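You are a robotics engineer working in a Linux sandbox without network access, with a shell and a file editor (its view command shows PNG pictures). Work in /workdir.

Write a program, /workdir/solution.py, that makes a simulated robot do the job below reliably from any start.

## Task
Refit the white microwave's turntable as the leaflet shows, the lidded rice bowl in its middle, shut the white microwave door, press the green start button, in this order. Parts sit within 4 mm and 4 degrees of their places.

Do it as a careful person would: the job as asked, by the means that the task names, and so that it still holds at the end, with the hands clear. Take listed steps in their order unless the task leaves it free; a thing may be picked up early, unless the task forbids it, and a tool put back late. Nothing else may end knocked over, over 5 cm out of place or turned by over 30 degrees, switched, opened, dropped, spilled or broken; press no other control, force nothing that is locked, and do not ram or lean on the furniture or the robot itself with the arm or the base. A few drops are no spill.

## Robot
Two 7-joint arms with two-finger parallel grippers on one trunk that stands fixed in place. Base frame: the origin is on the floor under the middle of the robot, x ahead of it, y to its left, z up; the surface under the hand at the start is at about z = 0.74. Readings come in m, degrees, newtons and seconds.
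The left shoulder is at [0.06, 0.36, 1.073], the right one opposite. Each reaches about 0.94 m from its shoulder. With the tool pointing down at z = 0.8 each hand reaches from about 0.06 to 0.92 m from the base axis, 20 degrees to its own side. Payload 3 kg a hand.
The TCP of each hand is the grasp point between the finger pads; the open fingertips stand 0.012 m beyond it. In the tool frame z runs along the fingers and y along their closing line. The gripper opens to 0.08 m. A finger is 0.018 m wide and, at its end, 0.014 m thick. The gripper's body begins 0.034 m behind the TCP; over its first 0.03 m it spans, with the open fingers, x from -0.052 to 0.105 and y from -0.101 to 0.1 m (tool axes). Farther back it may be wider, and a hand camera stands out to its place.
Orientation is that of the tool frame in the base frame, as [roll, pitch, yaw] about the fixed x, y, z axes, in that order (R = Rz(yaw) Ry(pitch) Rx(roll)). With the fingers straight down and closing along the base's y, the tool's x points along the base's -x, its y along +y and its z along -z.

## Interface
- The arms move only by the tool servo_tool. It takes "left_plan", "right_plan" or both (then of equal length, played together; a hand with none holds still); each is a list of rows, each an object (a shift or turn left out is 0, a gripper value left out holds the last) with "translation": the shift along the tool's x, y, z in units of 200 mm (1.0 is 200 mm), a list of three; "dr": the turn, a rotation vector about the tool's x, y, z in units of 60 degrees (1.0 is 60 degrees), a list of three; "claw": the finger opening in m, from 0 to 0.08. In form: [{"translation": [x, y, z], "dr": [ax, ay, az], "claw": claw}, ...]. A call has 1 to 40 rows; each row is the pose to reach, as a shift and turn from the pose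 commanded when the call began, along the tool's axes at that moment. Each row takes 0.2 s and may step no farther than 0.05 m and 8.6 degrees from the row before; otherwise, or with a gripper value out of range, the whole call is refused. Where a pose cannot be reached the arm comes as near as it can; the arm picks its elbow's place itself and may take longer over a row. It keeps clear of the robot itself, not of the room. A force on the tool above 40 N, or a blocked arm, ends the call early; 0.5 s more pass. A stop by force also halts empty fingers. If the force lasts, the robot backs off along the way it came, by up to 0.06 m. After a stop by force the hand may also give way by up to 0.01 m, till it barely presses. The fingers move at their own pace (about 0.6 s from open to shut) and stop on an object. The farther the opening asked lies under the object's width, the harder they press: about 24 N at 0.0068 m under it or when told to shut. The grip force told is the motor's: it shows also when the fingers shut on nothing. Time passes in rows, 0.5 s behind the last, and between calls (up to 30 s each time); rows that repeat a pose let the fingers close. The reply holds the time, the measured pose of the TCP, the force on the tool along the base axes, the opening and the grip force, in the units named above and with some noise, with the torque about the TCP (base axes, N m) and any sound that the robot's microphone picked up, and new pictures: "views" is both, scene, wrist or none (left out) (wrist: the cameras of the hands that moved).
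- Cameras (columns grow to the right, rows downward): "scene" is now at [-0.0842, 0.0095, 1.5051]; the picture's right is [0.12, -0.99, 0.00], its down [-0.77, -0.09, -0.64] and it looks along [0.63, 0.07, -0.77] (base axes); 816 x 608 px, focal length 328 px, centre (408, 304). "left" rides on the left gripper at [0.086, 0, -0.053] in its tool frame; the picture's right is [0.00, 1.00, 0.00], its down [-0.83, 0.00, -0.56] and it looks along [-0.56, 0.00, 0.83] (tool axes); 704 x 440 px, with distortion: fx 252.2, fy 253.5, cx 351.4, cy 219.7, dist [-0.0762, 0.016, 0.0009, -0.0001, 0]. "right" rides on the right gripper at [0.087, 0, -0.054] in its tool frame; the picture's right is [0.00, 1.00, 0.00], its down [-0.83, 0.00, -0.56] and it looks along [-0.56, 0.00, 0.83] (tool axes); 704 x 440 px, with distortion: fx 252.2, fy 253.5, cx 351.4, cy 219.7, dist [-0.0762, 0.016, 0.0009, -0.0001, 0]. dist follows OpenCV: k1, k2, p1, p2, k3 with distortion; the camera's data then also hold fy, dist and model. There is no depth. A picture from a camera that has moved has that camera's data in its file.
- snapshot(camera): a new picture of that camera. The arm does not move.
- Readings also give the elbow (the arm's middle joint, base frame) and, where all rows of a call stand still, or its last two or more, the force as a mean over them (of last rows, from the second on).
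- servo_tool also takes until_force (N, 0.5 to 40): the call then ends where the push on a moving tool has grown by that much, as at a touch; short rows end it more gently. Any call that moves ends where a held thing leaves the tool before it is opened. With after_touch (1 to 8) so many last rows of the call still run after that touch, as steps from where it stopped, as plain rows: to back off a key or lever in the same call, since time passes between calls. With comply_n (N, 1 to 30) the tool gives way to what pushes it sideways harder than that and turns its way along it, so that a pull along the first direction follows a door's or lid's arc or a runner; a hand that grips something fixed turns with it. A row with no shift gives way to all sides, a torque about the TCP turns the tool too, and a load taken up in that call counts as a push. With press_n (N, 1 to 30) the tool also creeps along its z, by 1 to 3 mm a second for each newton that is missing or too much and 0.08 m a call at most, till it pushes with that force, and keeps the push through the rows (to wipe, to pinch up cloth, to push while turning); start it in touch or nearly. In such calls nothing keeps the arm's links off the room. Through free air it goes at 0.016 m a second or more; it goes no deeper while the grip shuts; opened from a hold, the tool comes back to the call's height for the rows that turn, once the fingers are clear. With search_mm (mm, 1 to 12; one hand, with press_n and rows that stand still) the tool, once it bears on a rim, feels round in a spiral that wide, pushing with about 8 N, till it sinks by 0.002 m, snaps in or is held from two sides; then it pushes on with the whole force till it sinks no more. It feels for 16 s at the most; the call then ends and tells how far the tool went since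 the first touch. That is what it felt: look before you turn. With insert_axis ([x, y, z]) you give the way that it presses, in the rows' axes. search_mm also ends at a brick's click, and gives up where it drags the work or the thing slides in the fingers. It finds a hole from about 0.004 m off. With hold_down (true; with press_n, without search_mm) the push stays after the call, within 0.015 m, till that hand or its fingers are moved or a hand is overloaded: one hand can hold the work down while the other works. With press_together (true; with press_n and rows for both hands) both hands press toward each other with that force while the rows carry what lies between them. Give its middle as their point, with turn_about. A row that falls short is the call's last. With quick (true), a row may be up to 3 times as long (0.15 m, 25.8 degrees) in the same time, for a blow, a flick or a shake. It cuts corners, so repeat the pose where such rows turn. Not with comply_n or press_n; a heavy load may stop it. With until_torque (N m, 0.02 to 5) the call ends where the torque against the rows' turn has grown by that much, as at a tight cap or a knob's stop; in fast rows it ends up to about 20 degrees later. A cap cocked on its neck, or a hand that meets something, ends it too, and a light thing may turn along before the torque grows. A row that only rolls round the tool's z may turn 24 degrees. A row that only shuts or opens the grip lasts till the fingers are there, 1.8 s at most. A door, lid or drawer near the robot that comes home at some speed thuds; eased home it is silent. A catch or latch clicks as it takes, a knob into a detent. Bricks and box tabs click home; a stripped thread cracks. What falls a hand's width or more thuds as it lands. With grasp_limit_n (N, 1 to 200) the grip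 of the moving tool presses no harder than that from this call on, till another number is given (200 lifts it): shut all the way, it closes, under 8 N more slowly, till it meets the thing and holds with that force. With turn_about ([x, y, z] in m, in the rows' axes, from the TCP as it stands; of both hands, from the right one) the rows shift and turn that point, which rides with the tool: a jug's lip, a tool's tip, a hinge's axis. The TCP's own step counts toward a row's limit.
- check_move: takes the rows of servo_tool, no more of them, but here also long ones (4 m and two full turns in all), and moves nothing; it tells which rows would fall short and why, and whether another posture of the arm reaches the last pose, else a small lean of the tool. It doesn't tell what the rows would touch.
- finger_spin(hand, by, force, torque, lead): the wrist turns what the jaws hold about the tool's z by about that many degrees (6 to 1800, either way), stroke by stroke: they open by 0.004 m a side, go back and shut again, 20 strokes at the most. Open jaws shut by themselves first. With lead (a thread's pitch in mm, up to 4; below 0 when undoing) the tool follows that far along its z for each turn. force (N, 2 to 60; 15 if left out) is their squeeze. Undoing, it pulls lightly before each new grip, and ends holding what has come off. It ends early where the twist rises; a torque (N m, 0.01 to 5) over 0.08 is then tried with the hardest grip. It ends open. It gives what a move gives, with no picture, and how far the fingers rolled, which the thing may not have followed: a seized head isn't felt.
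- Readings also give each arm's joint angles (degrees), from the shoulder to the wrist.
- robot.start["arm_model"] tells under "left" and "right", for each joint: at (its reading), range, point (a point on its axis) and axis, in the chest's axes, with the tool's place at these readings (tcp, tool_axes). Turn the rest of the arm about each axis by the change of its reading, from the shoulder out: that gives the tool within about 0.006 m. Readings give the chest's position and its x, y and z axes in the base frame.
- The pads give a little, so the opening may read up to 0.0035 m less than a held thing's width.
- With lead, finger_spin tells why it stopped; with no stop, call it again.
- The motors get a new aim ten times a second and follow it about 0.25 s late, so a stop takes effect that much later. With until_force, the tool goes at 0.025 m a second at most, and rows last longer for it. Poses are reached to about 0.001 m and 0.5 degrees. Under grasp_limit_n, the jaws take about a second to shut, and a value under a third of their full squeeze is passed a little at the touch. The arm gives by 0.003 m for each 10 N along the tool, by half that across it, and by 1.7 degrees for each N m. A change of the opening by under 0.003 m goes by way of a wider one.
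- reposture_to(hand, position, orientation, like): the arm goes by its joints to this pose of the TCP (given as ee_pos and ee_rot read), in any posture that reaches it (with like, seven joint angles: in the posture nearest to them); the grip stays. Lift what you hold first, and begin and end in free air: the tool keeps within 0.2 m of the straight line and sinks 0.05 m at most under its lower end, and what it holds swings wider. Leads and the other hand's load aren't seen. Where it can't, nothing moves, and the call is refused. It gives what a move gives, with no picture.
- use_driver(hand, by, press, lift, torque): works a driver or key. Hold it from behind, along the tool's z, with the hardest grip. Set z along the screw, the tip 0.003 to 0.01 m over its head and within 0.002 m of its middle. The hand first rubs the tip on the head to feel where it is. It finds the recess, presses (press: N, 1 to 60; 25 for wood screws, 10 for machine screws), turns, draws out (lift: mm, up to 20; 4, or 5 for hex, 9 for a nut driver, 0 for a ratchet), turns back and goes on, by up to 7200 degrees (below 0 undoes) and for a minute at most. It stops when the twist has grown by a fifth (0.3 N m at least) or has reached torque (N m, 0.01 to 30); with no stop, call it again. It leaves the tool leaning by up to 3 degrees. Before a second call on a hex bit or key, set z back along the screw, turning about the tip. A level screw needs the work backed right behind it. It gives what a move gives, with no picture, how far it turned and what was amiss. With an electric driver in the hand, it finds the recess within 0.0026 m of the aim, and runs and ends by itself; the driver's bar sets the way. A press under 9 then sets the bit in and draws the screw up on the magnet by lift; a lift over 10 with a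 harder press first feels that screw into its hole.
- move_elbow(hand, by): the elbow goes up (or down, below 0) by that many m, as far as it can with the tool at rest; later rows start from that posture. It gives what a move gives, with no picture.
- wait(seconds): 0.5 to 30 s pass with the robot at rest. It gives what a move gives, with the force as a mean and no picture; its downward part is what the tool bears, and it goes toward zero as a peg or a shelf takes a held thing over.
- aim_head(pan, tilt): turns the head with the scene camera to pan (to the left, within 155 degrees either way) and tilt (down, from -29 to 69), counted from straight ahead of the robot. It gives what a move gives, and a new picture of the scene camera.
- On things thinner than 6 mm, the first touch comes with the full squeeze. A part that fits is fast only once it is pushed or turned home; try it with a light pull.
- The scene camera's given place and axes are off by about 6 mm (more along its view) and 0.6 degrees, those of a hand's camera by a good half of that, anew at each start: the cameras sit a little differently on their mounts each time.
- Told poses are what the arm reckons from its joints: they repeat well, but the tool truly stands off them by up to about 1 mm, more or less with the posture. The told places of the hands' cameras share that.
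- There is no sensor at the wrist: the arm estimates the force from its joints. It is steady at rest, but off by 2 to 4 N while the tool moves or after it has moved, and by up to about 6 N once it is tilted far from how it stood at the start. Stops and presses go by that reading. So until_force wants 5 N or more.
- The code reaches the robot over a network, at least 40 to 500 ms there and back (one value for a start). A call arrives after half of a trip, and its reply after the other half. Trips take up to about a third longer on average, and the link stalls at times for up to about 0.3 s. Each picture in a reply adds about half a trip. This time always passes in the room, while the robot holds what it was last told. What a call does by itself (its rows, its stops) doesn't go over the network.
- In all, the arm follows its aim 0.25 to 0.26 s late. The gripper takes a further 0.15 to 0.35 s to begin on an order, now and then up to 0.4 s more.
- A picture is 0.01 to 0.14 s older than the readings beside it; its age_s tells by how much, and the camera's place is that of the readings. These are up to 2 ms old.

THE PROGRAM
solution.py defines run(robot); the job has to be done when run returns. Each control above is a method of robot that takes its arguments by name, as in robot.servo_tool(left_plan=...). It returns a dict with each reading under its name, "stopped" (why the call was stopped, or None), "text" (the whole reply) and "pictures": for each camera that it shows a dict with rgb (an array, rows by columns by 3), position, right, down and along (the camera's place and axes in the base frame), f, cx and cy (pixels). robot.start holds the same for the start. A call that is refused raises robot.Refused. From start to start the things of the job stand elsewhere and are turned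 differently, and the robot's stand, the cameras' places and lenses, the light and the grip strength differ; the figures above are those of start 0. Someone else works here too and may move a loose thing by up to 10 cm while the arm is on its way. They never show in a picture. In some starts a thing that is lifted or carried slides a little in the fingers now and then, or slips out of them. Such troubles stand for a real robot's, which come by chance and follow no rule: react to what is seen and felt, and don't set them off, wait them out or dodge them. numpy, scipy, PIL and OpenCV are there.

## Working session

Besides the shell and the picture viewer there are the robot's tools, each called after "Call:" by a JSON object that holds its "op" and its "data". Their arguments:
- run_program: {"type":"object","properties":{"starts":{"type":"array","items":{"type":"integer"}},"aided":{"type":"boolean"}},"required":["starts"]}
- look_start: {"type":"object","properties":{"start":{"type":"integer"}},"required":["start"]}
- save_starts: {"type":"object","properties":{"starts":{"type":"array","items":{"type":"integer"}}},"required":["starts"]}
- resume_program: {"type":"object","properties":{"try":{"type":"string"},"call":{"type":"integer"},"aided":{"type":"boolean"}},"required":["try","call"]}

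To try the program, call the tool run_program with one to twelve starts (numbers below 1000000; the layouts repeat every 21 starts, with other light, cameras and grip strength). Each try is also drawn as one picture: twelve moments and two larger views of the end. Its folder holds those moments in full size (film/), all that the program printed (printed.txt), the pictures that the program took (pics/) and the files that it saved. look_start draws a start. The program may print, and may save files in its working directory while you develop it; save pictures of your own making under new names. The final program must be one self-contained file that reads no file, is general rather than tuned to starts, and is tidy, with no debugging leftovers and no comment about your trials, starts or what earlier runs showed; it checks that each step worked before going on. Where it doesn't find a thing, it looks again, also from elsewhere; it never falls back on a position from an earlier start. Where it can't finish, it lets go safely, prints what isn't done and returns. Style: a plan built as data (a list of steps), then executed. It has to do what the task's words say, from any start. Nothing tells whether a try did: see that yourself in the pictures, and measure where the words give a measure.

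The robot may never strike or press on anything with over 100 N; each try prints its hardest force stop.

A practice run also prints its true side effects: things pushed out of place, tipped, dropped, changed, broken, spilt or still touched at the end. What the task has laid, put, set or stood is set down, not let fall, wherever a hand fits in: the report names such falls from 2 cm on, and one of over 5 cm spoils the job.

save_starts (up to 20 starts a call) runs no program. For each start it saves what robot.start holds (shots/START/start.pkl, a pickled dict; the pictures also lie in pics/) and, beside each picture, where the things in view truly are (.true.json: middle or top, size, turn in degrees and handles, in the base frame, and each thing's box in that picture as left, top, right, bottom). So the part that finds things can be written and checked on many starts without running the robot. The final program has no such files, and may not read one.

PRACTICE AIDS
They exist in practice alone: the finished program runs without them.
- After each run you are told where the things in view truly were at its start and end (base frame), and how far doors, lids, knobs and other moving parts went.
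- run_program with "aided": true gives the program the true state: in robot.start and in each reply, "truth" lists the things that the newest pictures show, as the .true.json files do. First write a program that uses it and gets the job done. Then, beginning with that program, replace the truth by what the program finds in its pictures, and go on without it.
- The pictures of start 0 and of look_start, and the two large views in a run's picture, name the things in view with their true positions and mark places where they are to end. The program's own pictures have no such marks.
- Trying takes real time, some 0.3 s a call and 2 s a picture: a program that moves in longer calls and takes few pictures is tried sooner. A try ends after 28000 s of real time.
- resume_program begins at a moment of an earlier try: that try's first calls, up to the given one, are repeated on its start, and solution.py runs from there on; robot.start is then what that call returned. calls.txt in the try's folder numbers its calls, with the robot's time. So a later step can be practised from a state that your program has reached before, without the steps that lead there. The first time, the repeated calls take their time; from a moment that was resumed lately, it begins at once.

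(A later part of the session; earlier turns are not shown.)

```bash
cd /workdir/dev; cat d_cell.py e_survey.py
```

```text
# ---------------------------------------------------------------- moving the robot

PARKED = np.array([0.0, -50, 0, 125, 0, 105, 90])
ROOMY = .012


class Trouble(Exception):
    """A step did not work out."""


class Obstacles:
    """Boxes, upright posts (x, y, top, radius) and balls to keep clear of."""

    def __init__(self, boxes, posts, balls):
        self.boxes, self.posts, self.balls = np.float32(boxes), posts, balls

    def gap(self, balls):
        """Least clearance of each set of balls."""
        centres = np.float32(balls[..., :3]).reshape(-1, 3)
        x, y, z = (np.maximum(self.boxes[:, 0, i, None] - c, c - self.boxes[:, 1, i, None])
                   for i, c in enumerate(centres.T))
        gaps = [outside(x, y, z),
                outside(cdist(self.posts[:, :2], centres[:, :2]) - self.posts[:, 3:],
                        centres[:, 2] - self.posts[:, 2:3]),
                cdist(self.balls[:, :3], centres) - self.balls[:, 3:]]
        return (np.concatenate(gaps).min(0).reshape(balls.shape[:-1]) - balls[..., 3]).min(-1)

    def gap_along(self, balls, poses):
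        """Least clearance of a body over some placements."""
        return self.gap(carried(balls, np.array([k.p for k in poses]), np.array([k.R for k in poses]))).min()


def outside(*excesses):
    """Signed distance to a solid, from how far a point lies beyond it along each of its axes."""
    return np.sqrt(sum(np.maximum(e, 0) ** 2 for e in excesses)) + np.minimum(np.max(excesses, 0), 0)


def dense(way, stride=.02, degrees=6):
    return [way[0]] + [pose for a, b in zip(way, way[1:]) for pose in a.steps_to(b, stride, degrees)]


class Cell:
    """The robot, and what it knows of the room."""

    def __init__(self, robot):
        self.robot = robot
        self.readings = dict(robot.start)
        self.places = {}
        self.sounds = []
        self.failures = []      # trips of the present step that were stopped on the way
        self.corrections = 0    # how often its part was taken up again in the cavity
        self.door = OPEN_DOOR
        self.left, self.right = self.arms = Arm(self, "left"), Arm(self, "right")
        self.stand_at(Pose((0, 0, 0)))

    def stand_at(self, base):
        """Sets where the robot's base is in the room's frame."""
        self.base = base
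        chest = base * Pose.from_axes(self.readings["chest position"], self.readings["chest axes"])
        for arm, inward in zip(self.arms, (-1, 1)):
            arm.chain = Chain(self.readings["arm_model"][arm.name], chest, inward)
        self.posts = np.array([(*(arm.chain.points[1] + UP * .06), .1) for arm in self.arms]
                              + [(*base.apply((-.14, 0, 1.6)), .03), (*base.apply((-2, 0, .74)), 2.19)])

    def call(self, control, **arguments):
        try:
            reply = getattr(self.robot, control)(**arguments)
        except self.robot.Refused as refusal:
            raise Trouble(f"{control} was refused: {refusal}") from None
        self.readings.update(reply)
        self.sounds.append(reply.get("heard") or "")
        return reply

    def heard(self, sound):
        return any(sound in noise for noise in self.sounds)

    def seat_of(self, part):
        """Where a part belongs; the bowl and the lid follow what they stand on."""
        support, share = {BOWL: (PLATE, .5), LID: (BOWL, 1)}.get(part, (None, 0))
        return np.append(self.places[support].p[:2] * share if support else (0, 0), part.seat)

    def seated(self, part, within):
        place = self.places[part]
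        offset = place.p - self.seat_of(part)
        return np.linalg.norm(offset) < within and offset[2] < .003 and place.tilt < part.least_tilt

    def obstacles(self, without=(), balls=np.empty((0, 4))):
        parts = [placed(part.balls, place) for part, place in self.places.items() if part not in without]
        return Obstacles(np.concatenate([FURNITURE, self.door]), self.posts, np.concatenate([balls, *parts]))


class Arm:
    JOINT_WEIGHTS = np.array([1, 1, .8, .8, .5, .4, .25])

    def __init__(self, cell, name):
        self.cell, self.name = cell, name
        self.chain = None
        self.mount_error = Pose((0, 0, 0))
        self.load = None        # the part in the fingers
        self.hold = None        # and its pose in the tool frame
        self.trail = []         # the tool's ways, and the postures left, since it took the part up

    def read(self, key):
        return np.array(self.cell.readings[f"{self.name}_{key}"], float)

    @property
    def pose(self):
        R = Rotation.from_euler("xyz", self.read("ee_rot"), degrees=True).as_matrix()
        return self.cell.base * Pose(self.read("ee_pos"), R)

    @property
    def posture(self):
        return self.read("joint angles")

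    @property
    def opening(self):
        return float(self.read("opening"))

    @property
    def other(self):
        return self.cell.left if self is self.cell.right else self.cell.right

    def look(self):
        picture = self.cell.call("snapshot", camera=self.name)["pictures"][self.name]
        told = Pose.from_axes(picture["position"], [picture[axis] for axis in ("right", "down", "along")])
        fingers = placed(finger_balls(self.opening + .01) + (0, 0, 0, .002), self.pose)
        return View(picture, self.pose * self.mount_error * self.pose.inverse() * self.cell.base * told,
                    self.cell.obstacles(PARTS, fingers))

    # -- moves of the tool

    def servo(self, poses, claws=None, **options):
        """Plays one row per pose; gives the reason for a stop, if any."""
        origin = self.pose
        for first in range(0, len(poses), 40):
            rows = [{"translation": (origin.inverse().apply(pose.p) / .2).tolist(),
                     "dr": (np.degrees(origin.rotvec_to(pose)) / 60).tolist()} for pose in poses[first:first + 40]]
            if claws is not None:
                for row, claw in zip(rows, np.broadcast_to(claws, len(poses))[first:]):
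                    row["claw"] = float(np.clip(claw, 0, .08))
            stopped = self.cell.call("servo_tool", **{f"{self.name}_plan": rows}, **options)["stopped"]
            if stopped:
                return stopped
            origin = poses[first + len(rows) - 1]
        return None

    def move(self, *goals, stride=.03, degrees=7, claw=None, **options):
        """Goes through free air on straight lines."""
        way = dense([self.pose, *goals], stride, degrees)
        stopped = self.servo(way[1:] + way[-1:], claw, **options)
        self.trail.append(way[:np.argmin([np.linalg.norm(pose.p - self.pose.p) for pose in way]) + 1])
        if stopped or np.linalg.norm(self.pose.p - goals[-1].p) > .012:
            raise Trouble(f"the {self.name} arm did not get through: {stopped or 'out of reach'}")

    def touch(self, goal, force=6, stride=.003):
        """Creeps toward a pose; tells whether it met something."""
        return bool(self.servo(self.pose.steps_to(goal, stride, 2), until_force=force))

    def grip(self, opening, force=200):
        self.servo([self.pose] * 3, opening, grasp_limit_n=force)

    def retrace(self):
        """Takes its load back by the way it came, till that bears again."""
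        for number, stretch in reversed(list(enumerate(self.trail))):
            if not isinstance(stretch, list):
                self.travel(stretch)
            elif number:
                self.servo(dense([self.pose, *stretch[::-1]], .03, 7))
            else:
                self.servo(dense([self.pose, *stretch[::-1]], .004, 2), until_force=12)

    # -- planning

    def obstacles(self, without=()):
        other = self.other
        return self.cell.obstacles((*without, self.load), other.balls(other.posture[None])[0])

    def hand_balls(self):
        """Balls that cover the hand and its load, in the tool frame."""
        load = [placed(self.load.balls, self.hold)] if self.load else []
        return np.concatenate([HAND_BALLS, finger_balls(self.opening), *load])

    def balls(self, Q):
        return np.concatenate([self.chain.links(Q), carried(self.hand_balls(), *self.chain.frames(Q)[:2])], 1)

    def follow(self, Q, way, obstacles):
        """Runs postures along a way; gives those that get through and the least room each had."""
        room = np.full(len(Q), np.inf)
        for pose in dense(way):
            if len(Q):
                Q, miss = self.chain.approach(Q, pose, 2)
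                room = np.min([room, obstacles.gap(self.chain.links(Q)), .0013 * (self.chain.slack(Q) + 1)], 0)
                alive = (room > 0) & (miss < .03)
                Q, room = Q[alive], room[alive]
        return Q, room

    def plan(self, way, obstacles):
        """The least room that the arm has on a way, and the posture to begin it in."""
        Q, room = self.follow(self.chain.postures(way[-1]), way[::-1], obstacles)
        if not len(Q):
            return 0.0, None
        best = np.argmax(np.minimum(room, .025) - 2e-5 * np.abs(Q - self.posture) @ self.JOINT_WEIGHTS)
        return room[best], Q[best]

    def route(self, goal, stride):
        """Postures that lead to another one, clear of the room (two random trees, then shortcuts)."""
        obstacles, ends = self.obstacles(), np.array([self.posture, goal])
        end_gaps = obstacles.gap(self.balls(ends)) - .003

        def length(change):
            return np.linalg.norm(change * self.JOINT_WEIGHTS, axis=-1)

        def advance(a, b):
            Q = np.linspace(a, b, int(length(a - b) / 2.5) + 2)
            needed = np.minimum(.03, (end_gaps + .0006 * length(Q[:, None] - ends)).min(1))
            free = obstacles.gap(self.balls(Q)) > needed
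            return (b, True) if free.all() else (Q[max(np.argmin(free) - 1, 0)], False)

        random = np.random.default_rng(stride)
        trees = [[[ends[0]]], [[ends[1]]]]
        joined = advance(*ends)[1]
        for k in range(500):
            if joined:
                break
            aim = ends[0] + (ends[1] - ends[0]) * random.random() + (0, -20, 0, 0, 0, 15, 0)
            aim = np.clip(aim + random.normal(size=7) * min(15 + k / 5, 50), self.chain.low + 4, self.chain.high - 4)
            for tree in (trees[k % 2], trees[1 - k % 2]):
                branch = min(tree, key=lambda branch: length(branch[-1] - aim))
                aim, joined = advance(branch[-1], aim)
                tree.append(branch + [aim])
        if not joined:
            raise Trouble(f"the {self.name} arm found no free way")
        way = trees[0][-1] + trees[1][-1][::-1]
        way = way[:1] + [q for a, b in zip(way, way[1:]) for q in np.linspace(a, b, 5)[1:]]
        stops, i = [], 0
        while i < len(way) - 1:
            k = next(k for k in range(len(way) - 1, i, -1) if k == i + 1 or advance(way[i], way[k])[1])
            stops += list(np.linspace(way[i], way[k], int(length(way[i] - way[k]) / stride) + 2)[1:])
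            i = k
        return stops

    def travel(self, goal):
        """Goes by the joints to a posture."""
        self.trail.append(self.posture)
        for stride in (55, 35, 70, 22, 45, 28):
            for q in self.route(goal, stride):
                pose = self.cell.base.inverse() * self.chain.pose(q)
                angles = Rotation.from_matrix(pose.R).as_euler("xyz", degrees=True)
                try:
                    reply = self.cell.call("reposture_to", hand=self.name, position=pose.p.tolist(),
                                           orientation=angles.tolist(), like=q.tolist())
                except Trouble:
                    break
                if reply["stopped"]:
                    raise Trouble(f"the {self.name} arm did not get through: {reply['stopped']}")
                if np.abs(self.posture - q).max() > 20:
                    break
            else:
                return
        raise Trouble(f"the {self.name} arm could not take up its posture")

    def openings_near(self, pose):
        """Poses in open air that the hand reaches from a pose on a straight line, the best first."""
        shifts = np.array(list(product(np.arange(0, -.3, -.04), (0, -.04, .04), (0, .02, .05, .09, .14))))
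        p = (pose.p + np.linspace(0, 1, 9)[:, None, None] * shifts).reshape(-1, 3)
        gaps = self.obstacles().gap(carried(self.hand_balls(), p, pose.R[None])).reshape(9, -1)
        merit = np.minimum(gaps[-1], .04) - .05 * np.linalg.norm(shifts, axis=1)
        free = gaps.min(0) > min(gaps[0, 0] - .001, .008)
        return [pose + shift for shift in shifts[free][np.argsort(-merit[free])][:25:5]]

    def way_out(self):
        exits = (pose for pose in self.openings_near(self.pose) if self.glides([pose], [], self.obstacles(), 0))
        return next(exits, self.pose)

    def go(self, *way, without=()):
        """Goes to the first pose of a way, in a posture in which the arm can follow the rest."""
        obstacles = self.obstacles(without)
        if self.glides(way[:1], way[1:], obstacles, ROOMY):
            return self.move(way[0])
        room, posture, entry = 0, None, None
        for pose, wanted in (*product(self.openings_near(way[0]), [ROOMY]), (way[0], .003)):
            if room < wanted and (planned := self.plan([pose, *way], obstacles))[0] > room:
                (room, posture), entry = planned, pose
        if posture is None:
            raise Trouble(f"the {self.name} arm has no room for its move")
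        enough = min(.7 * room, ROOMY)
        if self.glides(way[:1], way[1:], obstacles, enough):
            return self.move(way[0])
        leave = self.way_out()
        if self.glides([leave, entry, way[0]], way[1:], obstacles, enough):
            return self.move(leave, entry, way[0])
        self.move(leave)
        self.travel(posture)
        self.move(way[0])

    def glides(self, lead, rest, obstacles, enough):
        """Whether straight moves through some poses are free, and leave the arm enough room for the rest."""
        here, hand, around = self.pose, self.hand_balls(), self.obstacles()
        needed = min(around.gap_along(hand, [here, lead[-1]]) - .002, .015)
        if around.gap_along(hand, dense([here, *lead])) < needed:
            return False
        Q, _ = self.follow(self.posture[None], dense([here, *lead])[1:], around)
        return (self.follow(Q, [lead[-1], *rest], obstacles)[1] > enough).any()

    def park(self):
        if np.abs(self.posture - PARKED).max() > 8:
            self.move(self.way_out())
            self.travel(PARKED)


# ---------------------------------------------------------------- finding things

INSPECTION = tool((-.13, 0, .862), 0, 20)


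def withdraw_hands(cell):
    """Up, straight back and aside: safe before anything is known of the room."""
    for arm in cell.arms:
        here = arm.pose
        way = [Pose((*here.p[:2], 1.18), here.R), Pose((.33, here.p[1], 1.18), here.R)]
        arm.move(*way, *[arm.chain.pose(PARKED)] * (arm is cell.left), claw=.08)


def calibrate_camera(arm):
    """Finds how the camera sits on its mount from where it sees the finger pads."""
    arm.mount_error = Pose((0, 0, 0))
    view = arm.look()
    view.camera = arm.pose.inverse() * view.camera
    span = (.012, .001)
    seen, score = search(view, pad_outline(arm.opening), arm.mount_error, grid(x=span, y=span, z=span),
                         (.003, .003, .004, .4, .4, .4), blur=2.0, tries=2)
    if score < .6:
        raise Trouble(f"the {arm.name} camera does not see its fingers")
    arm.mount_error = seen.inverse()


def find_microwave(cell):
    arm = cell.right
    ahead = Pose((.75, .05, 0))
    for vantage in ((.33, -.2, 1.15), (.3, -.1, 1.2), (.3, -.3, 1.2), (.36, 0, 1.2)):
        arm.move(tool(vantage, 0, 90, 180))
        view = arm.look()
        room, score = search(view, MICROWAVE_OUTLINE, ahead, grid(x=(.18, .005), y=(.25, .006), yaw=(8, 4)),
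                             (.01, .01, .0003, 0, 0, 2), blur=2.0)
        if score > .45:
            break
    else:
        raise Trouble("the microwave was not found")
    cell.stand_at(room.inverse())
    cell.left.park()
    arm.go(OVERVIEWS[0])
    room, _ = search(arm.look(), MICROWAVE_OUTLINE, Pose((0, 0, 0)), grid(x=(.008, .002), y=(.008, .002), yaw=(1, .5)),
                     (.004, .004, 0, 0, 0, .5))
    cell.stand_at(room.inverse() * cell.base)
    arm.go(INSPECTION)
    cell.stand_at(cell.base + -spot_shaft(arm.look()))


def spot_shaft(view):
    """How far off its expected place a close picture shows the drive shaft: a bright top, dark all round."""
    grey = cv2.GaussianBlur(np.log(view.rgb.mean(2) + 8), (0, 0), .8)
    shifts = grid(x=(.008, .0002), y=(.008, .0002))[:, :3]
    top, rim = (sample(grey, view.project(SHAFT_TOP + shifts[:, None] + radius * heading(np.arange(0, 360, 15))))
                for radius in (.0017, .0033))
    return shifts[np.argmax(np.tanh((top - rim) / .15).mean(1))]


def spot(view, part, middle, reach):
    """The best match for a part that lies level within reach (x, y) of a point, and its score."""
    step = np.linalg.norm(view.camera.p - middle) / 130
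    offsets = grid(x=(reach[0], step), y=(reach[1], step), yaw=(52, 15) if part is COUPLER else (0, 1))
    spread = (.004, .004, 0, 0, 0, 15 if part.marks else 0)
    tint, turns, fits = part.tint_at(Pose(middle)), grid(yaw=(60, 1.5)), []
    for pose, _ in matches(view, part.body(UP), Pose(middle), offsets, spread, tint):
        if part.marks:
            pose = level(pose.p, pose.yaw + turns[np.argmax(view.scores(part.marks(UP), pose, turns)), 5])
        fits.append(settle(view, part.outline(view, pose), pose, spread, tint, (3, 2, 2)))
    pose, score = best_of(fits)
    return level(pose.p, wrap(pose.yaw, 120)), score


def refine(view, part, guesses, reach, spread, close=True):
    """The best match for a part near any of some poses, of which the first is the likeliest, and its score."""
    step = np.linalg.norm(view.camera.p - guesses[0].p) / 130
    tint = part.tint_at(guesses[0], close)
    offsets, starts, fits = grid(x=(reach, step), y=(reach, step)), [], []
    for guess in guesses:
        scores = view.scores(part.outline(view, guess), guess, offsets, tint, 1.5)
        starts.append((guess + offsets[np.argmax(scores), :3], scores.max()))
    for pose, score in [(guesses[0], 0)] + sorted(starts, key=lambda start: -start[1])[:3]:
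        for reaches in ((7, 6, 5), (4, 3, 3), (2.5, 2, 2)):
            pose, score = settle(view, part.outline(view, pose), pose, spread, tint, reaches)
        fits.append((pose, score))
    return max(fits, key=lambda fit: fit[1] - 6 * np.linalg.norm(fit[0].p - guesses[0].p)
               - .3 * np.linalg.norm(guesses[0].rotvec_to(fit[0])))


OVERVIEWS = [tool((-.33, -.17, 1.0), 0, 50), tool((-.33, -.05, .93), 0, 45), tool((-.3, -.3, .95), -10, 50),
             tool((-.36, -.12, .9), 0, 30), tool((-.24, -.4, .97), -20, 50)]


def sighting(view, part, middle, reach):
    """The best match for a part in a region, and its score; it may lean, or lie on something."""
    flat, score = spot(view, part, np.array(middle), reach)
    perched, better = refine(view, part, [flat], .002, (.004, .004, .004, 3, 3, 2), close=False)
    raised = perched.tilt > part.least_tilt or perched.p[2] - middle[2] > (.004 if inside(flat) else .006)
    return (perched, better) if raised and better > score + .03 else (flat, score)


def note(cell, view, part, regions, clarity=1.0):
    """Notes where a picture shows a part, and tells whether it does."""
    place, score = best_of(sighting(view, part, *region) for region in regions)
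    log('inspect' if inside(place) else 'survey', part.name, place.p, round(place.yaw), round(float(score), 2), err(cell, part, place))
    if shown := score > clarity * part.least_score:
        cell.places[part] = place
    return shown


def waiting_area(part):
    return [((-.12, -.43, part.rest), (.2, .14)) if part is PLATE else ((-.24, -.14, part.rest), (.15, .33))]


def cavity(part):
    heights = {part.seat, min(part.seat, BOWL.seat)}
    return [(UP * part.seat, (.008, .008))] + [((-part.radius / 2, 0, z), (.135 - part.radius / 2, .15 - part.radius))
                                               for z in heights]


def look_from(cell, vantage):
    """A picture from the right hand, taken as near to a pose as there is room."""
    arm = cell.right
    cell.left.park()
    hand, around = np.concatenate([HAND_BALLS, finger_balls(.08)]), arm.obstacles()
    poses = [vantage + (-back, 0, back / 4) for back in np.arange(0, .21, .04)]
    arm.go(next((pose for pose in poses if around.gap_along(hand, [pose]) > .01), poses[-1]))
    if arm.opening < .07:
        arm.grip(.08)
    return arm.look()


def inspect(cell, part):
    """Looks into the cavity for a part; with the plate, the ring under it is noted too."""
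    laden = BOWL in cell.places and inside(cell.places[BOWL])
    view = look_from(cell, INSPECTION + ((-.04, 0, .01) if laden else 0))
    clarity = .8 if laden and part is PLATE else 1
    if part is PLATE:
        note(cell, view, RING, cavity(RING)[:1], .7 * clarity)
    return note(cell, view, part, cavity(part), clarity)


def find(cell, part):
    """Looks from one place after another till the part is seen; notes the parts that wait as well."""
    if part in cell.places and inside(cell.places[part]) and inspect(cell, part):
        return
    for vantage in OVERVIEWS:
        view = look_from(cell, vantage)
        for other in PARTS[PARTS.index(part) + 1:]:
            note(cell, view, other, waiting_area(other))
        if note(cell, view, part, waiting_area(part) + cavity(part)):
            return
    if not inspect(cell, part):
        raise Trouble(f"the {part.name} was not found")
```

```bash
cd /workdir/dev; cat f_transfer.py h_job.py
```

```text
# ---------------------------------------------------------------- choosing how to carry a part

def pinch(point, yaw, dip, roll=0):
    """Tool pose that has the lowest corner of the pads at a point."""
    pose = tool(point, yaw, dip, roll)
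    return pose * Pose((.009 * np.sign(pose.R[2, 0]), 0, -.012))


def penalty(room, enough):
    return 4 * max(0, 1 - room / enough) ** 2 if room > 0 else np.inf


DRAGS = sorted((np.array([x, y, 0]) for x in np.arange(-.1, .03, .02) for y in np.arange(-.06, .07, .02)),
               key=np.linalg.norm)
STAGING_SPOTS = list(product(np.arange(-.34, -.17, .04), np.arange(-.28, .09, .04), [COUNTER]))


@dataclass(eq=False)
class Grip:
    pose: Pose          # of the tool, in the part's frame
    width: float
    cost: float = 0
    enters: bool = True

    @property
    def opening(self):
        return self.width + .014


@dataclass
class Trip:
    cost: float = np.inf
    grip: Grip = None
    drag: np.ndarray = None     # shift along the counter before the part is lifted
    goal: Pose = None           # where the part ends
    arm: Arm = None

    def __lt__(self, other):
        return self.cost < other.cost


class Planner:
    """Finds an arm, a grip and a free way that bring a part to its seat, or else to a handier spot."""

    part = None
    grips = ()
    drags = DRAGS
    hands = ("right", "left")
    carry_height = .803
    hover = .016            # how far over its seat it arrives
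    fair_cost = np.inf      # above this, a stop on the counter for a new grip is considered
    may_swing = True        # whether the arm may take up another posture with the part in hand

    def __init__(self, cell, ignoring=None):
        self.cell, self.place = cell, cell.places[self.part]
        self.harmless = [self.part, ignoring, *(part for part, place in cell.places.items() if inside(place))]
        self.around = cell.obstacles(self.harmless)
        self.within = inside(self.place) and self.place.p[2] > self.part.seat - .02
        if self.within:
            self.drags, self.may_swing = DRAGS[:1], False
            self.carry_height = max(self.place.p[2] + .004, self.part.seat + self.hover)

    # -- the stretches of a trip, as tool poses

    def approach(self, grip, place):
        grasp = place * grip.pose
        slant = grasp.R[:, 2] * -.035 + UP * (0 if inside(place) else .02)
        return [grasp + slant, grasp + slant * .3, grasp]

    def lift(self, grip, place, drag):
        grasp = place * grip.pose
        return [grasp + UP * .003, grasp + (drag + UP * .003), grasp + (drag + UP * (self.carry_height - place.p[2]))]

    def passage(self, grip, goal):
        return []

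    def descent(self, grip, goal):
        back = PANEL - .015 - self.part.radius if inside(goal) and not self.within else 0
        return [goal * grip.pose + (back, 0, self.carry_height - goal.p[2]), goal * grip.pose + UP * self.hover]

    def onward(self, grip, goal):
        return self.passage(grip, goal) + self.descent(grip, goal) + self.approach(grip, goal)[::-1]

    def legs(self, trip, place):
        """The ways that the arm has to follow without a change of posture."""
        first = self.approach(trip.grip, place) + self.lift(trip.grip, place, trip.drag)
        second = self.onward(trip.grip, trip.goal)
        return [first, second] if self.may_swing else [first + second]

    # -- what they cost

    def crowding(self, way, grip, loaded):
        """A cost for how near hand and part come to other things."""
        way, small = dense(way, .012), finger_balls(grip.opening)
        if loaded:
            small = np.concatenate([finger_balls(grip.width), placed(self.part.balls, grip.pose.inverse())])
        cost = penalty(self.around.gap_along(HAND_BALLS, way) - .002, .012)
        return cost if cost == np.inf else cost + penalty(self.around.gap_along(small, way), .005)

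    def fetching(self, grip, place, drags):
        """Cost of taking the part up from a place, and the drag that frees it."""
        faces_robot = (place * grip.pose).R[0, 2] < -.3
        cost = np.inf if faces_robot else self.crowding(self.approach(grip, place), grip, False)
        best, best_drag = np.inf, None
        for drag in drags:
            extra = 10 * np.linalg.norm(drag)
            if cost + extra < cost + best:
                extra += self.crowding(self.lift(grip, place, drag), grip, True) / 2
                best, best_drag = (extra, drag) if extra < best else (best, best_drag)
        return grip.cost + cost + best, best_drag

    def yaw_cost(self, yaw):
        return abs(yaw) / 400

    def seatings(self, grip):
        """Yields (cost, seat) for the ways that the part, so held, goes in."""
        for yaw in range(-180, 180, 10):
            seat = level(self.cell.seat_of(self.part), yaw)
            cost = self.yaw_cost(yaw) if (seat * grip.pose).R[0, 2] > .3 else np.inf
            for way, loaded in ((self.approach(grip, seat), False), (self.descent(grip, seat), True)):
                cost += cost < np.inf and self.crowding(way, grip, loaded)
            if cost < np.inf:
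                yield cost, seat

    # -- the search

    def direct_trips(self, place, seatings, drags):
        trips = []
        for grip, seats in seatings.items():
            fetch, drag = self.fetching(grip, place, drags)
            trips += [Trip(fetch + cost, grip, drag, seat) for cost, seat in seats if fetch < np.inf]
        return sorted(trips)

    def fetches(self):
        """The beginnings of trips, the cheapest first."""
        fetches = ((grip, *self.fetching(grip, self.place, self.drags)) for grip in self.grips)
        return sorted(Trip(cost, grip, drag) for grip, cost, drag in fetches)

    def free_spots(self):
        spots = [level(*spot) for spot in product(STAGING_SPOTS, (-40, -20, 0, 20) if self.part.marks else [0])]
        return [spot for spot in spots if self.around.gap_along(self.part.balls + (0, 0, .01, .01), [spot]) > 0]

    def handy_spots(self, seatings):
        """Free spots on the counter from which the part can go straight to its seat, with the cost of that."""
        onward = [(self.direct_trips(spot, seatings, DRAGS[:1]), spot) for spot in self.free_spots()]
        onward = sorted((entry for entry in onward if entry[0]), key=lambda entry: entry[0][0])
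        return [(self.cheapest(trips[:4], spot).cost, spot) for trips, spot in onward[:16]]

    def staged_trip(self, spots):
        """The best trip to any of some (cost, spot) on the counter."""
        trips, spots = [], sorted(spots, key=lambda entry: entry[0])[:5]
        for fetch, (onward, spot), yaw in product(self.fetches()[:8], spots, range(0, 360, 120 if self.part.marks else 20)):
            goal = level(spot.p, spot.yaw + yaw)
            cost = self.fetching(fetch.grip, goal, DRAGS[:1])[0] + abs(wrap(goal.yaw - self.place.yaw)) / 90
            trips.append(Trip(fetch.cost + cost + onward, fetch.grip, fetch.drag, goal))
        return self.cheapest(sorted(trips), self.place)

    def cheapest(self, trips, place):
        """Gives the trips an arm; returns the best one."""
        best = Trip()
        for trip, (rank, name) in product(trips[:40], enumerate(self.hands)):
            if (cost := trip.cost + rank) < best.cost:
                arm, grip = getattr(self.cell, name), trip.grip
                crossing = [self.lift(grip, place, trip.drag)[-1], self.onward(grip, trip.goal)[0]]
                cost += self.crowding(crossing, grip, True) / 2
                cost += sum(1 + 2 * (grip is failed.grip) for failed in self.cell.failures if arm is failed.arm)
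                for leg in self.legs(trip, place):
                    cost += cost < best.cost and 2 * penalty(arm.plan(leg, self.around)[0], .02)
                best = min(best, Trip(cost, grip, trip.drag, trip.goal, arm))
        return best

    def choose(self):
        seatings = {grip: seats for grip in self.grips
                    if (grip.enters or self.within) and (seats := list(self.seatings(grip)))}
        direct = self.cheapest(self.direct_trips(self.place, seatings, self.drags), self.place)
        staged = self.staged_trip(self.handy_spots(seatings)) if direct.cost > self.fair_cost else Trip()
        return staged if staged.cost + 3 < direct.cost else direct

    def footprint(self):
        """Balls that cover the hand where it is low over the counter as it takes the part."""
        way = self.approach(self.fetches()[0].grip, self.place)
        balls = np.concatenate([placed(HAND_BALLS, pose) for pose in way])
        return balls[balls[:, 2] - balls[:, 3] < .82]


# ---------------------------------------------------------------- the steps

def get_ready(cell, attempt):
    if attempt == 0:
        withdraw_hands(cell)
    for arm in cell.arms:
        calibrate_camera(arm)
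    cell.stand_at(Pose((0, 0, 0)))
    find_microwave(cell)
    return True


def find_parts(cell, attempt):
    for part in PARTS:
        if part not in cell.places:
            find(cell, part)
    return True


def next_trip(cell, kind):
    """A part's best trip, or first one that takes the bowl out of its way; and the transfer that makes it."""
    transfer = kind(cell)
    trip = transfer.choose()
    if trip.cost > 10 and kind.part.seat < BOWL.seat and kind(cell, BOWL).choose().cost + 4 < trip.cost:
        mover = BowlTransfer(cell)
        aside = mover.out_of_the_way()
        if aside.arm and np.linalg.norm(aside.goal.p - mover.place.p) > .02:
            return mover, aside
    return transfer, trip


def fit(kind):
    """The step that brings a part to its seat and looks whether it sits there."""
    part = kind.part

    def act(cell, attempt):
        find(cell, part)
        if kind(cell).done():
            return True
        transfer, trip = next_trip(cell, kind)
        transfer.run(trip)
        return inside(trip.goal) and inspect(cell, part) and kind(cell).done()

    return act


def roomiest(cell, ways):
    """Takes an arm, its fingers shut, to the beginning of the first way that it has room for."""
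    for enough in (ROOMY, 0):
        for way, arm in product(ways, cell.arms[::-1]):
            if arm.plan(way, cell.obstacles())[0] > enough:
                arm.other.park()
                arm.grip(0)
                arm.go(*way)
                cell.sounds.clear()
                return arm, way
    raise Trouble("neither arm has room for the move")


def nudge_plate(cell, shift):
    """The fingertips tip the plate's near side down and slide it; toward the back the ring goes along."""
    spot = pinch((-.095, 0, BOWL.seat), 0, 42)
    arm, (above, down) = roomiest(cell, [[spot + UP * .025, spot + UP * -.007]])
    shift = shift + .0008 * heading(bearing(shift))
    log('nudge', shift)
    arm.move(spot + UP * .004, stride=.01)
    arm.move(down, down, down + shift, down + shift, spot + (shift + UP * .005), stride=.002)
    arm.move(above)


def centre_turntable(cell, attempt):
    """A ring off to the front or a side is nudged; one too far back comes forward as the plate is let down anew."""
    if not inspect(cell, PLATE):
        raise Trouble("the glass turntable was not seen")
    ring, plate = (cell.places[part].p * (1, 1, 0) for part in (RING, PLATE))
    ring_off, plate_off = np.linalg.norm([ring, plate], axis=1)
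    laden = inside(cell.places[BOWL])
    close = (.0036 if laden else .0026) + .0002 * attempt
    in_the_way = ring_off > close and plate @ ring < -.002 * ring_off
    if ring_off > close and ring[0] < abs(ring[1]) - .0015 and not in_the_way:
        nudge_plate(cell, (max(-ring[0] - .0008, abs(ring[1]) / 3), -ring[1], 0))
    elif max(ring_off, -plate[0]) > max(close, .0034) and ring[0] > .0015 and not laden:
        transfer = PlateTransfer(cell)
        transfer.run(transfer.choose())
    elif plate_off > max(close, ring_off) or in_the_way:
        nudge_plate(cell, (min(-plate[0], max(-plate[0] - ring[0], 0) / 2), -plate[1], 0))
    else:
        return ring_off < .0045
    return False


def shut_door(cell, attempt):
    """The fingertips push the door round by its outer face and ease it home."""
    homes = [tool((PANEL - .012, y, .995), 0, dip, 180) for y, dip in product((-.07, -.02), (78, 88))]
    arcs = [[home.turned(UP, -angle, HINGE) for angle in range(97, 3, -3)] for home in homes]
    arm, way = roomiest(cell, [[arc[0] + UP * .07, *arc] for arc in arcs])
    arm.move(*way[1:], stride=.013)
    met = arm.touch(arm.pose + (.03, 0, 0), 15 + 5 * attempt, .002)
    home = met and abs(arm.pose.p[0] - homes[0].p[0]) < .005
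    arm.move(arm.pose + (-.04, 0, .01))
    cell.door = SHUT_DOOR if home else OPEN_DOOR
    return home and (cell.heard("click") or attempt > 0)


def press_start(cell, attempt):
    presses = [tool(START_BUTTON, yaw, 12) * Pose((0, 0, -.012)) for yaw in (0, -10, 10)]
    arm, (before, press) = roomiest(cell, [[press + (-.08, 0, 0), press] for press in presses])
    span = (.01, .001)
    shift, score = search(arm.look(), BUTTON_OUTLINE, Pose((0, 0, 0)), grid(y=span, z=span), (0, .002, .002, 0, 0, 0),
                          "green")
    log('button', shift.p, score)
    if score < .3:
        raise Trouble("the green button was not seen")
    arm.move(press + shift.p + (-.012, 0, 0))
    arm.touch(press + shift.p + (.008, 0, 0), 8 + 3 * attempt, .001)
    arm.move(before)
    return cell.heard("click")


@dataclass
class Step:
    title: str
    act: Callable       # does the step, or a part of it, and tells whether it is then done
    attempts: int


PLAN = [
    Step("find the microwave", get_ready, 2),
    Step("find the parts", find_parts, 2),
    Step("put the drive coupler on the shaft", fit(CouplerTransfer), 10),
    Step("lay the roller ring in its track", fit(RingTransfer), 14),
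    Step("set the glass turntable on the coupler", fit(PlateTransfer), 6),
    Step("centre the turntable and its ring", centre_turntable, 10),
    Step("stand the rice bowl in its middle", fit(BowlTransfer), 8),
    Step("put the lid on the bowl", fit(LidTransfer), 10),
    Step("see that the turntable is still centred", centre_turntable, 6),
    Step("shut the door", shut_door, 3),
    Step("press the green start button", press_start, 3),
]


def carry_out(cell, step):
    cell.failures, cell.corrections = [], 0
    for attempt in range(step.attempts):
        try:
            if step.act(cell, attempt):
                return True
        except Trouble as trouble:
            print(f"{step.title}: {trouble}")
    return False


def run(robot):
    cell = Cell(robot)
    for number, step in enumerate(PLAN):
        if not carry_out(cell, step):
            for arm in cell.arms[:2 * number]:
                with suppress(Trouble):
                    arm.park()
            print("Not done:", "; ".join(step.title for step in PLAN[number:]))
            return
    print("Done.")
```

```bash
cd /workdir/dev; cat g_parts.py
```

```text
# ---------------------------------------------------------------- handling the parts

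class Transfer(Planner):
    """Takes a part up, carries it and sets it down."""

    arm = grip = taken_at = None
    tolerance = .0033   # how far off its seat the part may be seen in the end
    press = .002        # how far under its place it is aimed
    slide = .01         # how far it may have slid in the fingers
    leeway = np.inf     # with more sag than this it is put back for a new grip
    sinkings = (0, .0035, .007, .01)

    def run(self, trip):
        self.cell.corrections += self.within
        if trip.arm is None:
            raise Trouble(f"there is no free way to fetch the {self.part.name}")
        self.arm, self.grip = trip.arm, trip.grip
        try:
            self.fetch(trip)
            if self.may_swing:
                self.arm.go(*self.onward(self.held, trip.goal))
            self.carry(trip.goal)
            (self.seat if inside(trip.goal) else self.lower)(trip.goal)
        except Trouble:
            self.cell.failures += [trip] * (not self.lost())
            self.back_out()
            raise
        self.release()

    def done(self):
        return self.cell.seated(self.part, self.tolerance)
    def back_out(self):
        """Puts a part that is still held back by the way it came, and frees the fingers."""
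        arm, place = self.arm, self.place
        if arm.load and self.lost():
            self.put_down()
        elif arm.load:
            arm.retrace()
            place = place + (arm.pose.p - self.taken_at.p) * (1, 1, 0)
            arm.load, self.cell.places[self.part] = None, place
        arm.grip(max(arm.opening, self.grip.opening))
        if np.linalg.norm(arm.pose.p - (place * self.grip.pose).p) < .05:
            arm.servo(dense([arm.pose, *self.approach(self.grip, place)[1::-1]], .008))

    def lost(self):
        return self.arm.opening < max(self.grip.width / 3, .001)

    @property
    def held(self):
        """The grip as it has turned out, but for the part's tilt."""
        part = self.arm.pose * self.arm.hold
        return Grip(level(part.p, part.yaw).inverse() * self.arm.pose, self.grip.width)

    def watch(self, target):
        """Takes a picture, and makes sure in it that nothing has been moved into the way to a place."""
        cell, view = self.cell, self.arm.look()
        for other in {RING, BOWL, LID}.intersection(cell.places).difference(self.harmless):
            seen, score = spot(view, other, cell.places[other].p, (.11, .11))
            if score > .47 and .012 < np.linalg.norm(seen.p - cell.places[other].p) < .11:
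                log('moved', other.name, seen.p, err(cell, other, seen))
                cell.places[other] = seen
                self.around = cell.obstacles(self.harmless)
                if not inside(target) and self.fetching(self.grip, target, DRAGS[:1])[0] == np.inf:
                    raise Trouble(f"the {other.name} has come into the way")
        return view

    def confirm(self, place):
        """Looks at the part from close by and gives its exact place; a grazing view counts for little."""
        view = self.watch(place)
        seen, score = refine(view, self.part, [place], .01, (.003, .003, 0, 0, 0, 2))
        log('confirm', seen.p - place.p, round(float(score), 2), err(self.cell, self.part, seen))
        if score < .6 * self.part.least_score:
            raise Trouble(f"the {self.part.name} is no longer where it was")
        sight = view.camera.p - place.apply(self.part.balls[:, :3].mean(0))
        return seen + (place.p - seen.p) * max(0, 1 - 2.5 * sight[2] ** 2 / (sight @ sight))

    def fetch(self, trip):
        arm = self.arm
        arm.other.park()
        arm.go(*self.legs(trip, self.place)[0], without=[self.part])
        self.take(self.confirm(self.place), trip.drag)
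        self.check_load(self.watch(trip.goal))

    def take(self, place, drag):
        arm, grip = self.arm, self.grip
        arm.grip(grip.opening)
        self.close_in(self.approach(grip, place)[1], 10)
        place = self.confirm(place)
        self.close_in(place * grip.pose, 6)
        arm.grip(0, 200 if grip.enters else 16)
        self.pick_up(arm.pose.inverse() * place)
        arm.move(*self.lift(self.held, place, drag), stride=.015)

    def close_in(self, pose, force):
        if self.arm.touch(pose, force, force / 2000) and np.linalg.norm(self.arm.pose.p - pose.p) > .004:
            raise Trouble(f"the hand met something on its way to the {self.part.name}")

    def carry(self, goal):
        self.arm.move(*self.descent(self.held, goal)[:-1], stride=.02, degrees=4)
        self.check_load(self.watch(goal))

    def pick_up(self, hold):
        if not -.005 < self.arm.opening - self.grip.width < .007:
            raise Trouble(f"the fingers missed the {self.part.name}")
        self.arm.load, self.arm.hold, self.arm.trail, self.taken_at = self.part, hold, [], self.arm.pose
        del self.cell.places[self.part]

    def put_down(self):
        part = self.arm.pose * self.arm.hold
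        self.cell.places[self.part], self.arm.load = level(part.p, part.yaw), None

    def slips(self, pose):
        """Poses that the held part may have turned and sunk to."""
        about = self.arm.pose
        return [pose.turned(about.R[:, 1], degrees, about.p) + UP * -sunk
                for sunk, degrees in product(self.sinkings, (0, -4, 4, -8, 8, -13, 13))]

    def check_load(self, view):
        """Sees how the part sits in the fingers."""
        arm, part = self.arm, self.part
        seen, score = refine(view, part, self.slips(arm.pose * arm.hold), self.slide, (.002, .002, .002, 2, 2, 3))
        log('load', seen.p - (arm.pose * arm.hold).p, 'tilt', round(seen.tilt, 1), round(float(score), 2), err(self.cell, part, seen))
        if part is PLATE and inside(seen): log('    ring', (true_pose(self.cell, RING).p * 1e3).round(1)[:2], 'coupler', round(true_pose(self.cell, COUPLER).yaw), 'F', arm.read('wrist_force').round(1)) if TRUTH else 0
        if self.lost() or score < .18:
            raise Trouble(f"the {part.name} has slipped")
        arm.hold = arm.pose.inverse() * seen
        sag = arm.pose.p[2] - self.grip.pose.p[2] + part.balls[:, 2].min() - placed(part.balls, seen)[:, 2].min()
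        if sag > self.leeway * (1 + len(self.cell.failures) / 4) and not inside(seen):
            raise Trouble(f"the {part.name} has sagged in the fingers")

    def bring(self, goal):
        """The tool pose that shifts the held part to a place and turns it to that place's yaw."""
        held = self.arm.pose * self.arm.hold
        return self.arm.pose.turned(UP, goal.yaw - held.yaw, held.p) + (goal.p - held.p)

    def seat(self, goal):
        self.arm.move(self.bring(goal + UP * self.hover), stride=.02)
        view = self.arm.look()
        self.check_load(view)
        self.lower(goal + self.seat_shift(view))

    def seat_shift(self, view):
        """How far off its expected place a picture shows the seat."""
        return 0

    def lower(self, goal):
        """Lets the part down till it bears; returns how far above the goal it then is."""
        self.arm.move(self.bring(goal + UP * self.hover), stride=.015)
        self.arm.touch(self.bring(goal + UP * -self.press), stride=.0015)
        return (self.arm.pose * self.arm.hold).p[2] - goal.p[2]

    def release(self):
        arm, grip = self.arm, self.held
        arm.grip(grip.width + .006)
        self.put_down()
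        arm.move(*self.approach(grip, self.cell.places[self.part])[1::-1], stride=.008)


def coupler_grips():
    """Across two lobe tips for the way in; steep ones, also on a lobe or in a notch, for tight spots."""
    for side in range(0, 360, 60):
        sign = 1 if side % 120 else -1
        tips, lobe, notch = sign * .0072 * heading(side), sign * -.017 * heading(side), sign * -.0046 * heading(side)
        for dip in (40, 44):
            yield Grip(pinch(tips + UP * .002, side, dip), .0337)
        for skew in (0, -12, 12):
            yield Grip(pinch(tips + UP * .005, side + skew, 36), .0337, 3 + abs(skew) / 12, False)
        for (point, yaw, width), skew, (dip, roll), height in product(
                ((tips, side, .0337), (lobe, side, .0086), (notch, side + 90, .03)), (0, -12, 12),
                ((39, 0), (48, 0), (58, 0), (70, 0), (83, 0), (64, 180), (73, 180), (83, 180)), (.002, .005)):
            corner = point + UP * height - heading(yaw) * .008 * (dip - 45) / 45
            yield Grip(pinch(corner, yaw + skew, dip, roll), width, abs(skew) / 12 + 300 * height, False)


class CouplerTransfer(Transfer):
    part, grips, fair_cost, sinkings = COUPLER, list(coupler_grips()), 8, (0, .0035)

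    def yaw_cost(self, yaw):
        """The lobes are to lie between the plate's studs, and the plate comes in a little turned."""
        return abs(wrap(yaw - self.cell.places[PLATE].yaw - 21, 120) / 10) ** 3 + abs(yaw) / 400

    def seat(self, goal):
        arm = self.arm
        arm.move(goal * self.held.pose + (-.038, 0, .017))
        view = arm.look()
        self.check_load(view)
        goal = goal + spot_shaft(view)
        log('goal', goal.p)
        self.cell.sounds.clear()
        height = self.lower(goal)
        log('height', height, self.cell.heard("snap"))
        if not self.cell.heard("snap"):
            arm.servo([arm.pose] * 8, press_n=10, insert_axis=(-arm.pose.R[2]).tolist(),
                      **({"search_mm": 4} if height > .004 else {}))


def ring_grips():
    for at, side, dip in product(range(5, 360, 10), (-90, 90), (42, 50)):
        if abs(wrap(at, 120)) > 12:
            yield Grip(pinch(.0835 * heading(at) + UP * .002, at + side, dip), .006, 2)


class RingTransfer(Transfer):
    part, grips, fair_cost = RING, list(ring_grips()), 16
    tolerance, press, leeway = .005, .0009, .004

    def yaw_cost(self, yaw):
        """One wheel is to stand at the back, where the plate comes down first."""
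        return (wrap(yaw, 120) / 8) ** 2 + abs(yaw) / 400

    @staticmethod
    def drift(ring):
        """How far the plate will push it sideways, toward the far wheel."""
        return heading(wrap(ring.yaw, 120)) * (0, .005, 0)

    def seat_shift(self, view):
        coupler, score = refine(view, COUPLER, [self.cell.places[COUPLER]], .005, (.003, .003, 0, 0, 0, 2))
        log('   ref', coupler.p, round(float(score), 2))
        return coupler.p * (1, 1, 0) * (score > .4) - self.drift(self.arm.pose * self.arm.hold)

    def done(self):
        """Sideways it has to lie exactly, for under the plate it can only be shifted to and fro."""
        aside, yaw = (self.place.p + self.drift(self.place))[1], wrap(self.place.yaw, 120)
        return super().done() and max(abs(aside) / .0014, abs(yaw) / 15) < 1 + self.cell.corrections / 3


class PlateTransfer(Transfer):
    """The plate is taken by its rim, one finger over and one under it, and pivots in that grip."""

    part, hands, drags, carry_height, may_swing = PLATE, ("right",), DRAGS[:1], .915, False
    tolerance, slide = .007, .003
    grips = [Grip(tool(heading(yaw) * -.1035 + UP * .004, yaw, -5, 90), .008) for yaw in range(-180, 180, 4)]

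    # Stations of the hand: distance from the plate's axis, height over its underside, dip.
    COME = ((.135, .05, 30), (.12, .032, 30), (.085, .032, 30))
    RAISE = ((.085, .045, 20), (.085, .058, 10), (.085, .07, 0))
    LAY = ((.099, .0615, 0), (.102, .0527, 0), (.102, .049, 5), (.102, .0438, 11),
           (.102, .0342, 20), (.102, .0278, 26), (.1025, .0212, 31), (.103, .0105, 37))
    SLIP_UNDER = ((.16, .03, 35), (.135, .0168, 35), (.112, .0168, 35))
    SHORT = (-.0105, 0, 0)
    ROUND_PANEL = ((-.22, -.42), (-.29, -.36), (-.325, -.28), (-.33, -.17), (-.285, -.08), (-.22, -.03))

    @staticmethod
    def stations(grip, place, stations):
        yaw = (place * grip.pose).heading
        return [tool(place.p - heading(yaw) * out + UP * up, yaw, dip, 90) for out, up, dip in stations]

    def approach(self, grip, place):
        return self.stations(grip, place, self.SLIP_UNDER if inside(place) else self.COME)

    def lift(self, grip, place, drag):
        if self.within:
            return self.stations(grip, place, self.LAY[-2:-4:-1])
        raised = self.stations(grip, place, self.RAISE)[-1]
        return [raised, raised + UP * (self.carry_height - raised.p[2])]

    def descent(self, grip, goal):
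        """Round the panel, with the wrist kept between the two arms' bases, and into the cavity."""
        if self.within:
            return self.stations(grip, goal, self.LAY[-3:-2])
        way, between = [], self.cell.base.apply((.1, .05, 0))
        for x, y in self.ROUND_PANEL:
            yaw = bearing((x, y, 0) - between)
            way.append(tool((x, y, self.carry_height) - .1 * heading(yaw), yaw, 0, 90))
        over = self.stations(grip, goal + self.SHORT, self.LAY)[0]
        return [*way, over + (-.11, -.008, .05), over + UP * .008, over]

    def crowding(self, way, grip, loaded):
        return super().crowding(way, grip, loaded and not self.within)

    def seatings(self, grip):
        """The hand points straight in, and the studs are to come between the coupler's lobes."""
        yaw = -grip.pose.heading
        yield (wrap(yaw - self.cell.places[COUPLER].yaw, 120) / 10) ** 2, level((0, 0, PLATE.seat), yaw)

    def slips(self, pose):
        about = self.arm.pose
        return [pose.turned(about.R[:, 0], pitch, about.p).turned(about.R[:, 2], roll, about.p)
                for pitch, roll in product(sorted(range(-14, 15, 2), key=abs), (0, -3, 3, -6, 6))]

    def take(self, place, drag):
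        arm, grip = self.arm, self.grip
        _, near, under = self.approach(grip, place)
        arm.grip(.02 if self.within else .08)
        self.close_in(near, 10)
        self.close_in(under, 6)
        arm.grip(0, 16 if self.within else 200)
        self.pick_up(arm.pose.inverse() * (place + (.005, 0, 0)) if self.within else grip.pose.inverse())
        if self.within:
            return self.pivot(self.LAY[:-4:-1], 6)
        arm.move(*self.stations(grip, place, self.RAISE), stride=.005, degrees=2)
        arm.move(self.lift(grip, place, drag)[-1], stride=.01)

    def carry(self, goal):
        """The plate lands short, where it cannot squeeze the ring out, and stays tilted."""
        if not self.within:
            self.arm.move(*self.descent(self.held, goal)[:-1], stride=.02, degrees=4)
            self.arm.grip(0, 16)
            self.pivot(self.LAY[:1], 13)
            self.shift(goal + self.SHORT)
            self.pivot(self.LAY[:-2], 7)

    def shift(self, goal):
        """Slides the plate, which rests on its far side, to a place."""
        arm = self.arm
        arm.move(arm.pose + (goal.p - (arm.pose * arm.hold).p) * (1, 1, 0), stride=.002)

    def pivot(self, stations, tilt):
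        """Takes the plate's near side from one station through others, to about this tilt."""
        arm, before = self.arm, self.arm.pose * self.arm.hold
        first, *rest = self.stations(self.grip, level(UP * PLATE.seat, arm.pose.heading - self.grip.pose.heading), stations)
        if rest:
            arm.move(*(pose + (arm.pose.p - first.p) * (1, 1, 0) for pose in rest), stride=.003, degrees=2)
        plate = arm.pose * tool(self.grip.pose.p, self.grip.pose.heading, arm.pose.dip - tilt, 90).inverse()
        arm.hold = arm.pose.inverse() * (plate + (before.p - plate.p) * (1, 1, 0) if rest else plate)
        self.check_load(arm.look())

    def seat(self, goal):
        """The landing has pushed the ring to the back; the plate goes as far, and draws it forward as it is let down."""
        arm = self.arm
        self.shift(goal + (.001, 0, 0))
        self.check_load(arm.look())
        self.pivot(self.LAY[-3:], 2)
        for aside in ((0, 0, 0), (3, 0, 0), (0, 3, 0), (0, -3, 0), (-3, 0, 0)):
            plate = arm.pose * arm.hold
            self.shift(goal + np.array(aside) / 1000)
            if plate.p[2] - .095 * plate.R[0, 2] < PLATE.seat + .003:
                break
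            self.check_load(arm.look())

    def release(self):
        """The upper finger lifts off, and the lower one is drawn out from under the rim."""
        arm = self.arm
        widths = np.array([.004, .008, .008])
        arm.servo([arm.pose + UP * .4 * width for width in widths], arm.opening + widths)
        self.put_down()
        arm.move(arm.pose + (-.035, 0, 0), arm.pose + (-.06, 0, .013), stride=.003)


def bowl_grips():
    """On the wall, from the side, leaning out as the wall does."""
    for yaw, side in product(range(-90, 91, 15), (-1, 1)):
        point = .0565 * heading(yaw + 90 * side) + UP * .049
        yield Grip(tool(point, yaw, 32).turned(heading(yaw), -18 * side, point), .005)


class BowlTransfer(Transfer):
    part, grips, carry_height, hover, may_swing = BOWL, list(bowl_grips()), .819, .006, False

    def approach(self, grip, place):
        """Over the rim with a low wrist, then down."""
        grasp = place * grip.pose
        above = grasp.turned(grasp.R[:, 1], 14, grasp.p) + UP * .02
        return [above + -.04 * heading(grasp.heading), above, grasp]

    def descent(self, grip, goal):
        """It sinks as soon as it is past the plate's rim."""
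        front, over = super().descent(grip, goal)
        if self.within or not inside(goal):
            return [front, over]
        return [front, front + (over.p[0] - front.p[0] - .06, 0, 0), over]

    def bring(self, goal):
        """The hand also makes up for the bowl's tilt."""
        return goal * self.arm.hold.inverse()

    def out_of_the_way(self):
        """The trip to where the bowl least hampers the fetching of the parts that go in before it."""
        earlier = [kind(self.cell, BOWL) for kind in (CouplerTransfer, RingTransfer, PlateTransfer)]
        hands = np.concatenate([transfer.footprint() for transfer in earlier])
        return self.staged_trip([(3 * penalty((cdist([spot.p[:2]], hands[:, :2]) - hands[:, 3]).min() - .04, .08), spot)
                                 for spot in self.free_spots()])


KNOB = UP * .028


def knob_grip(yaw, dip):
    """On the lid's knob, with the camera hanging down."""
    return Grip(tool(KNOB, yaw, dip, 180) * Pose((-.005, 0, -.008)), .021)


class LidTransfer(Transfer):
    """The hand has to be steep at the counter and low in the cavity, so the knob pivots in the fingers on the way."""

    STEEP, LOW = 47, 22
    part, carry_height, hover, tolerance, leeway = LID, .864, .011, .007, .004
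    grips = [knob_grip(*angles) for angles in product(range(-90, 91, 15), (STEEP, LOW))]

    def __init__(self, cell):
        super().__init__(cell)
        self.place = level(self.place.apply(KNOB) - KNOB)

    @staticmethod
    def on_bowl(place):
        return place.p[2] > LID.seat - .02

    def approach(self, grip, place):
        """In the cavity the camera has to hop over the plate's rim."""
        grasp = place * (self.lowered(grip) if self.on_bowl(place) else grip).pose
        steps = ((.04, .014), (.008, .009)) if inside(place) else ((.03, .06), (.012, .025))
        return [grasp + (UP * up - heading(grasp.heading) * back) for back, up in steps] + [grasp]

    def fetching(self, grip, place, drags):
        return super().fetching(grip, place, drags) if self.on_bowl(place) == (grip.pose.dip < 30) else (np.inf, None)

    def lift(self, grip, place, drag):
        up, aside, high = super().lift(grip, place, drag)
        return [up, high] if self.within else [up, aside, aside + UP * .015, up + (-.27 - place.p[0], 0, .83 - place.p[2])]

    def lowered(self, grip):
        return grip if grip.pose.dip < 35 else knob_grip(grip.pose.heading, self.LOW)

    def seatings(self, grip):
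        return super().seatings(self.lowered(grip))

    def levelling(self, grip, goal):
        """The way to the roof's lip, and the hand's swing while the lip holds the lid's far edge down."""
        if self.within:
            return [], []
        lid = level(heading((goal * grip.pose).heading) * -.046 + (FRONT, 0, CEILING - .0128), goal.yaw)
        under = lid * grip.pose
        lead = [under + (-.08, -.04, -.06), under + UP * -.01]
        return lead, [under.turned(under.R[:, 1], degrees, lid.apply(KNOB))
                      for degrees in np.linspace(0, self.LOW - grip.pose.dip, 4)]

    def passage(self, grip, goal):
        lead, swing = self.levelling(grip, goal)
        return lead + swing

    def descent(self, grip, goal):
        over = goal * self.lowered(grip).pose + UP * self.hover
        return [over, over] if self.within else [over + (-.172, 0, .1), over + (-.133, 0, .002), over]

    def seat_shift(self, view):
        bowl = self.cell.places[BOWL]
        seen, score = refine(view, BOWL_FROM_THE_SIDE, [bowl], .005, (.003, .003, .001, 0, 0, 0))
        log('   ref', seen.p - bowl.p, round(float(score), 2), err(self.cell, BOWL, seen))
        return (seen.p - bowl.p) * (1, 1, 0) * (score > .42)

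    def bring(self, goal):
        """Under the roof the wrist has no room to rise."""
        pose = super().bring(goal)
        return pose + UP * min(LID.seat + self.hover + self.grip.pose.p[2] - pose.p[2], 0)

    def carry(self, goal):
        arm = self.arm
        lead, swing = self.levelling(self.held, goal)
        if swing:
            arm.move(*lead, stride=.02, degrees=4)
            self.check_load(arm.look())
            _, swing = self.levelling(self.held, goal)
            arm.grip(0, 5)
            arm.move(*swing, stride=.003, degrees=1.5)
            arm.grip(0)
            arm.hold = swing[-1].inverse() * swing[0] * arm.hold
            arm.move(arm.pose + UP * -.03)
            self.check_load(arm.look())
        super().carry(goal)
```

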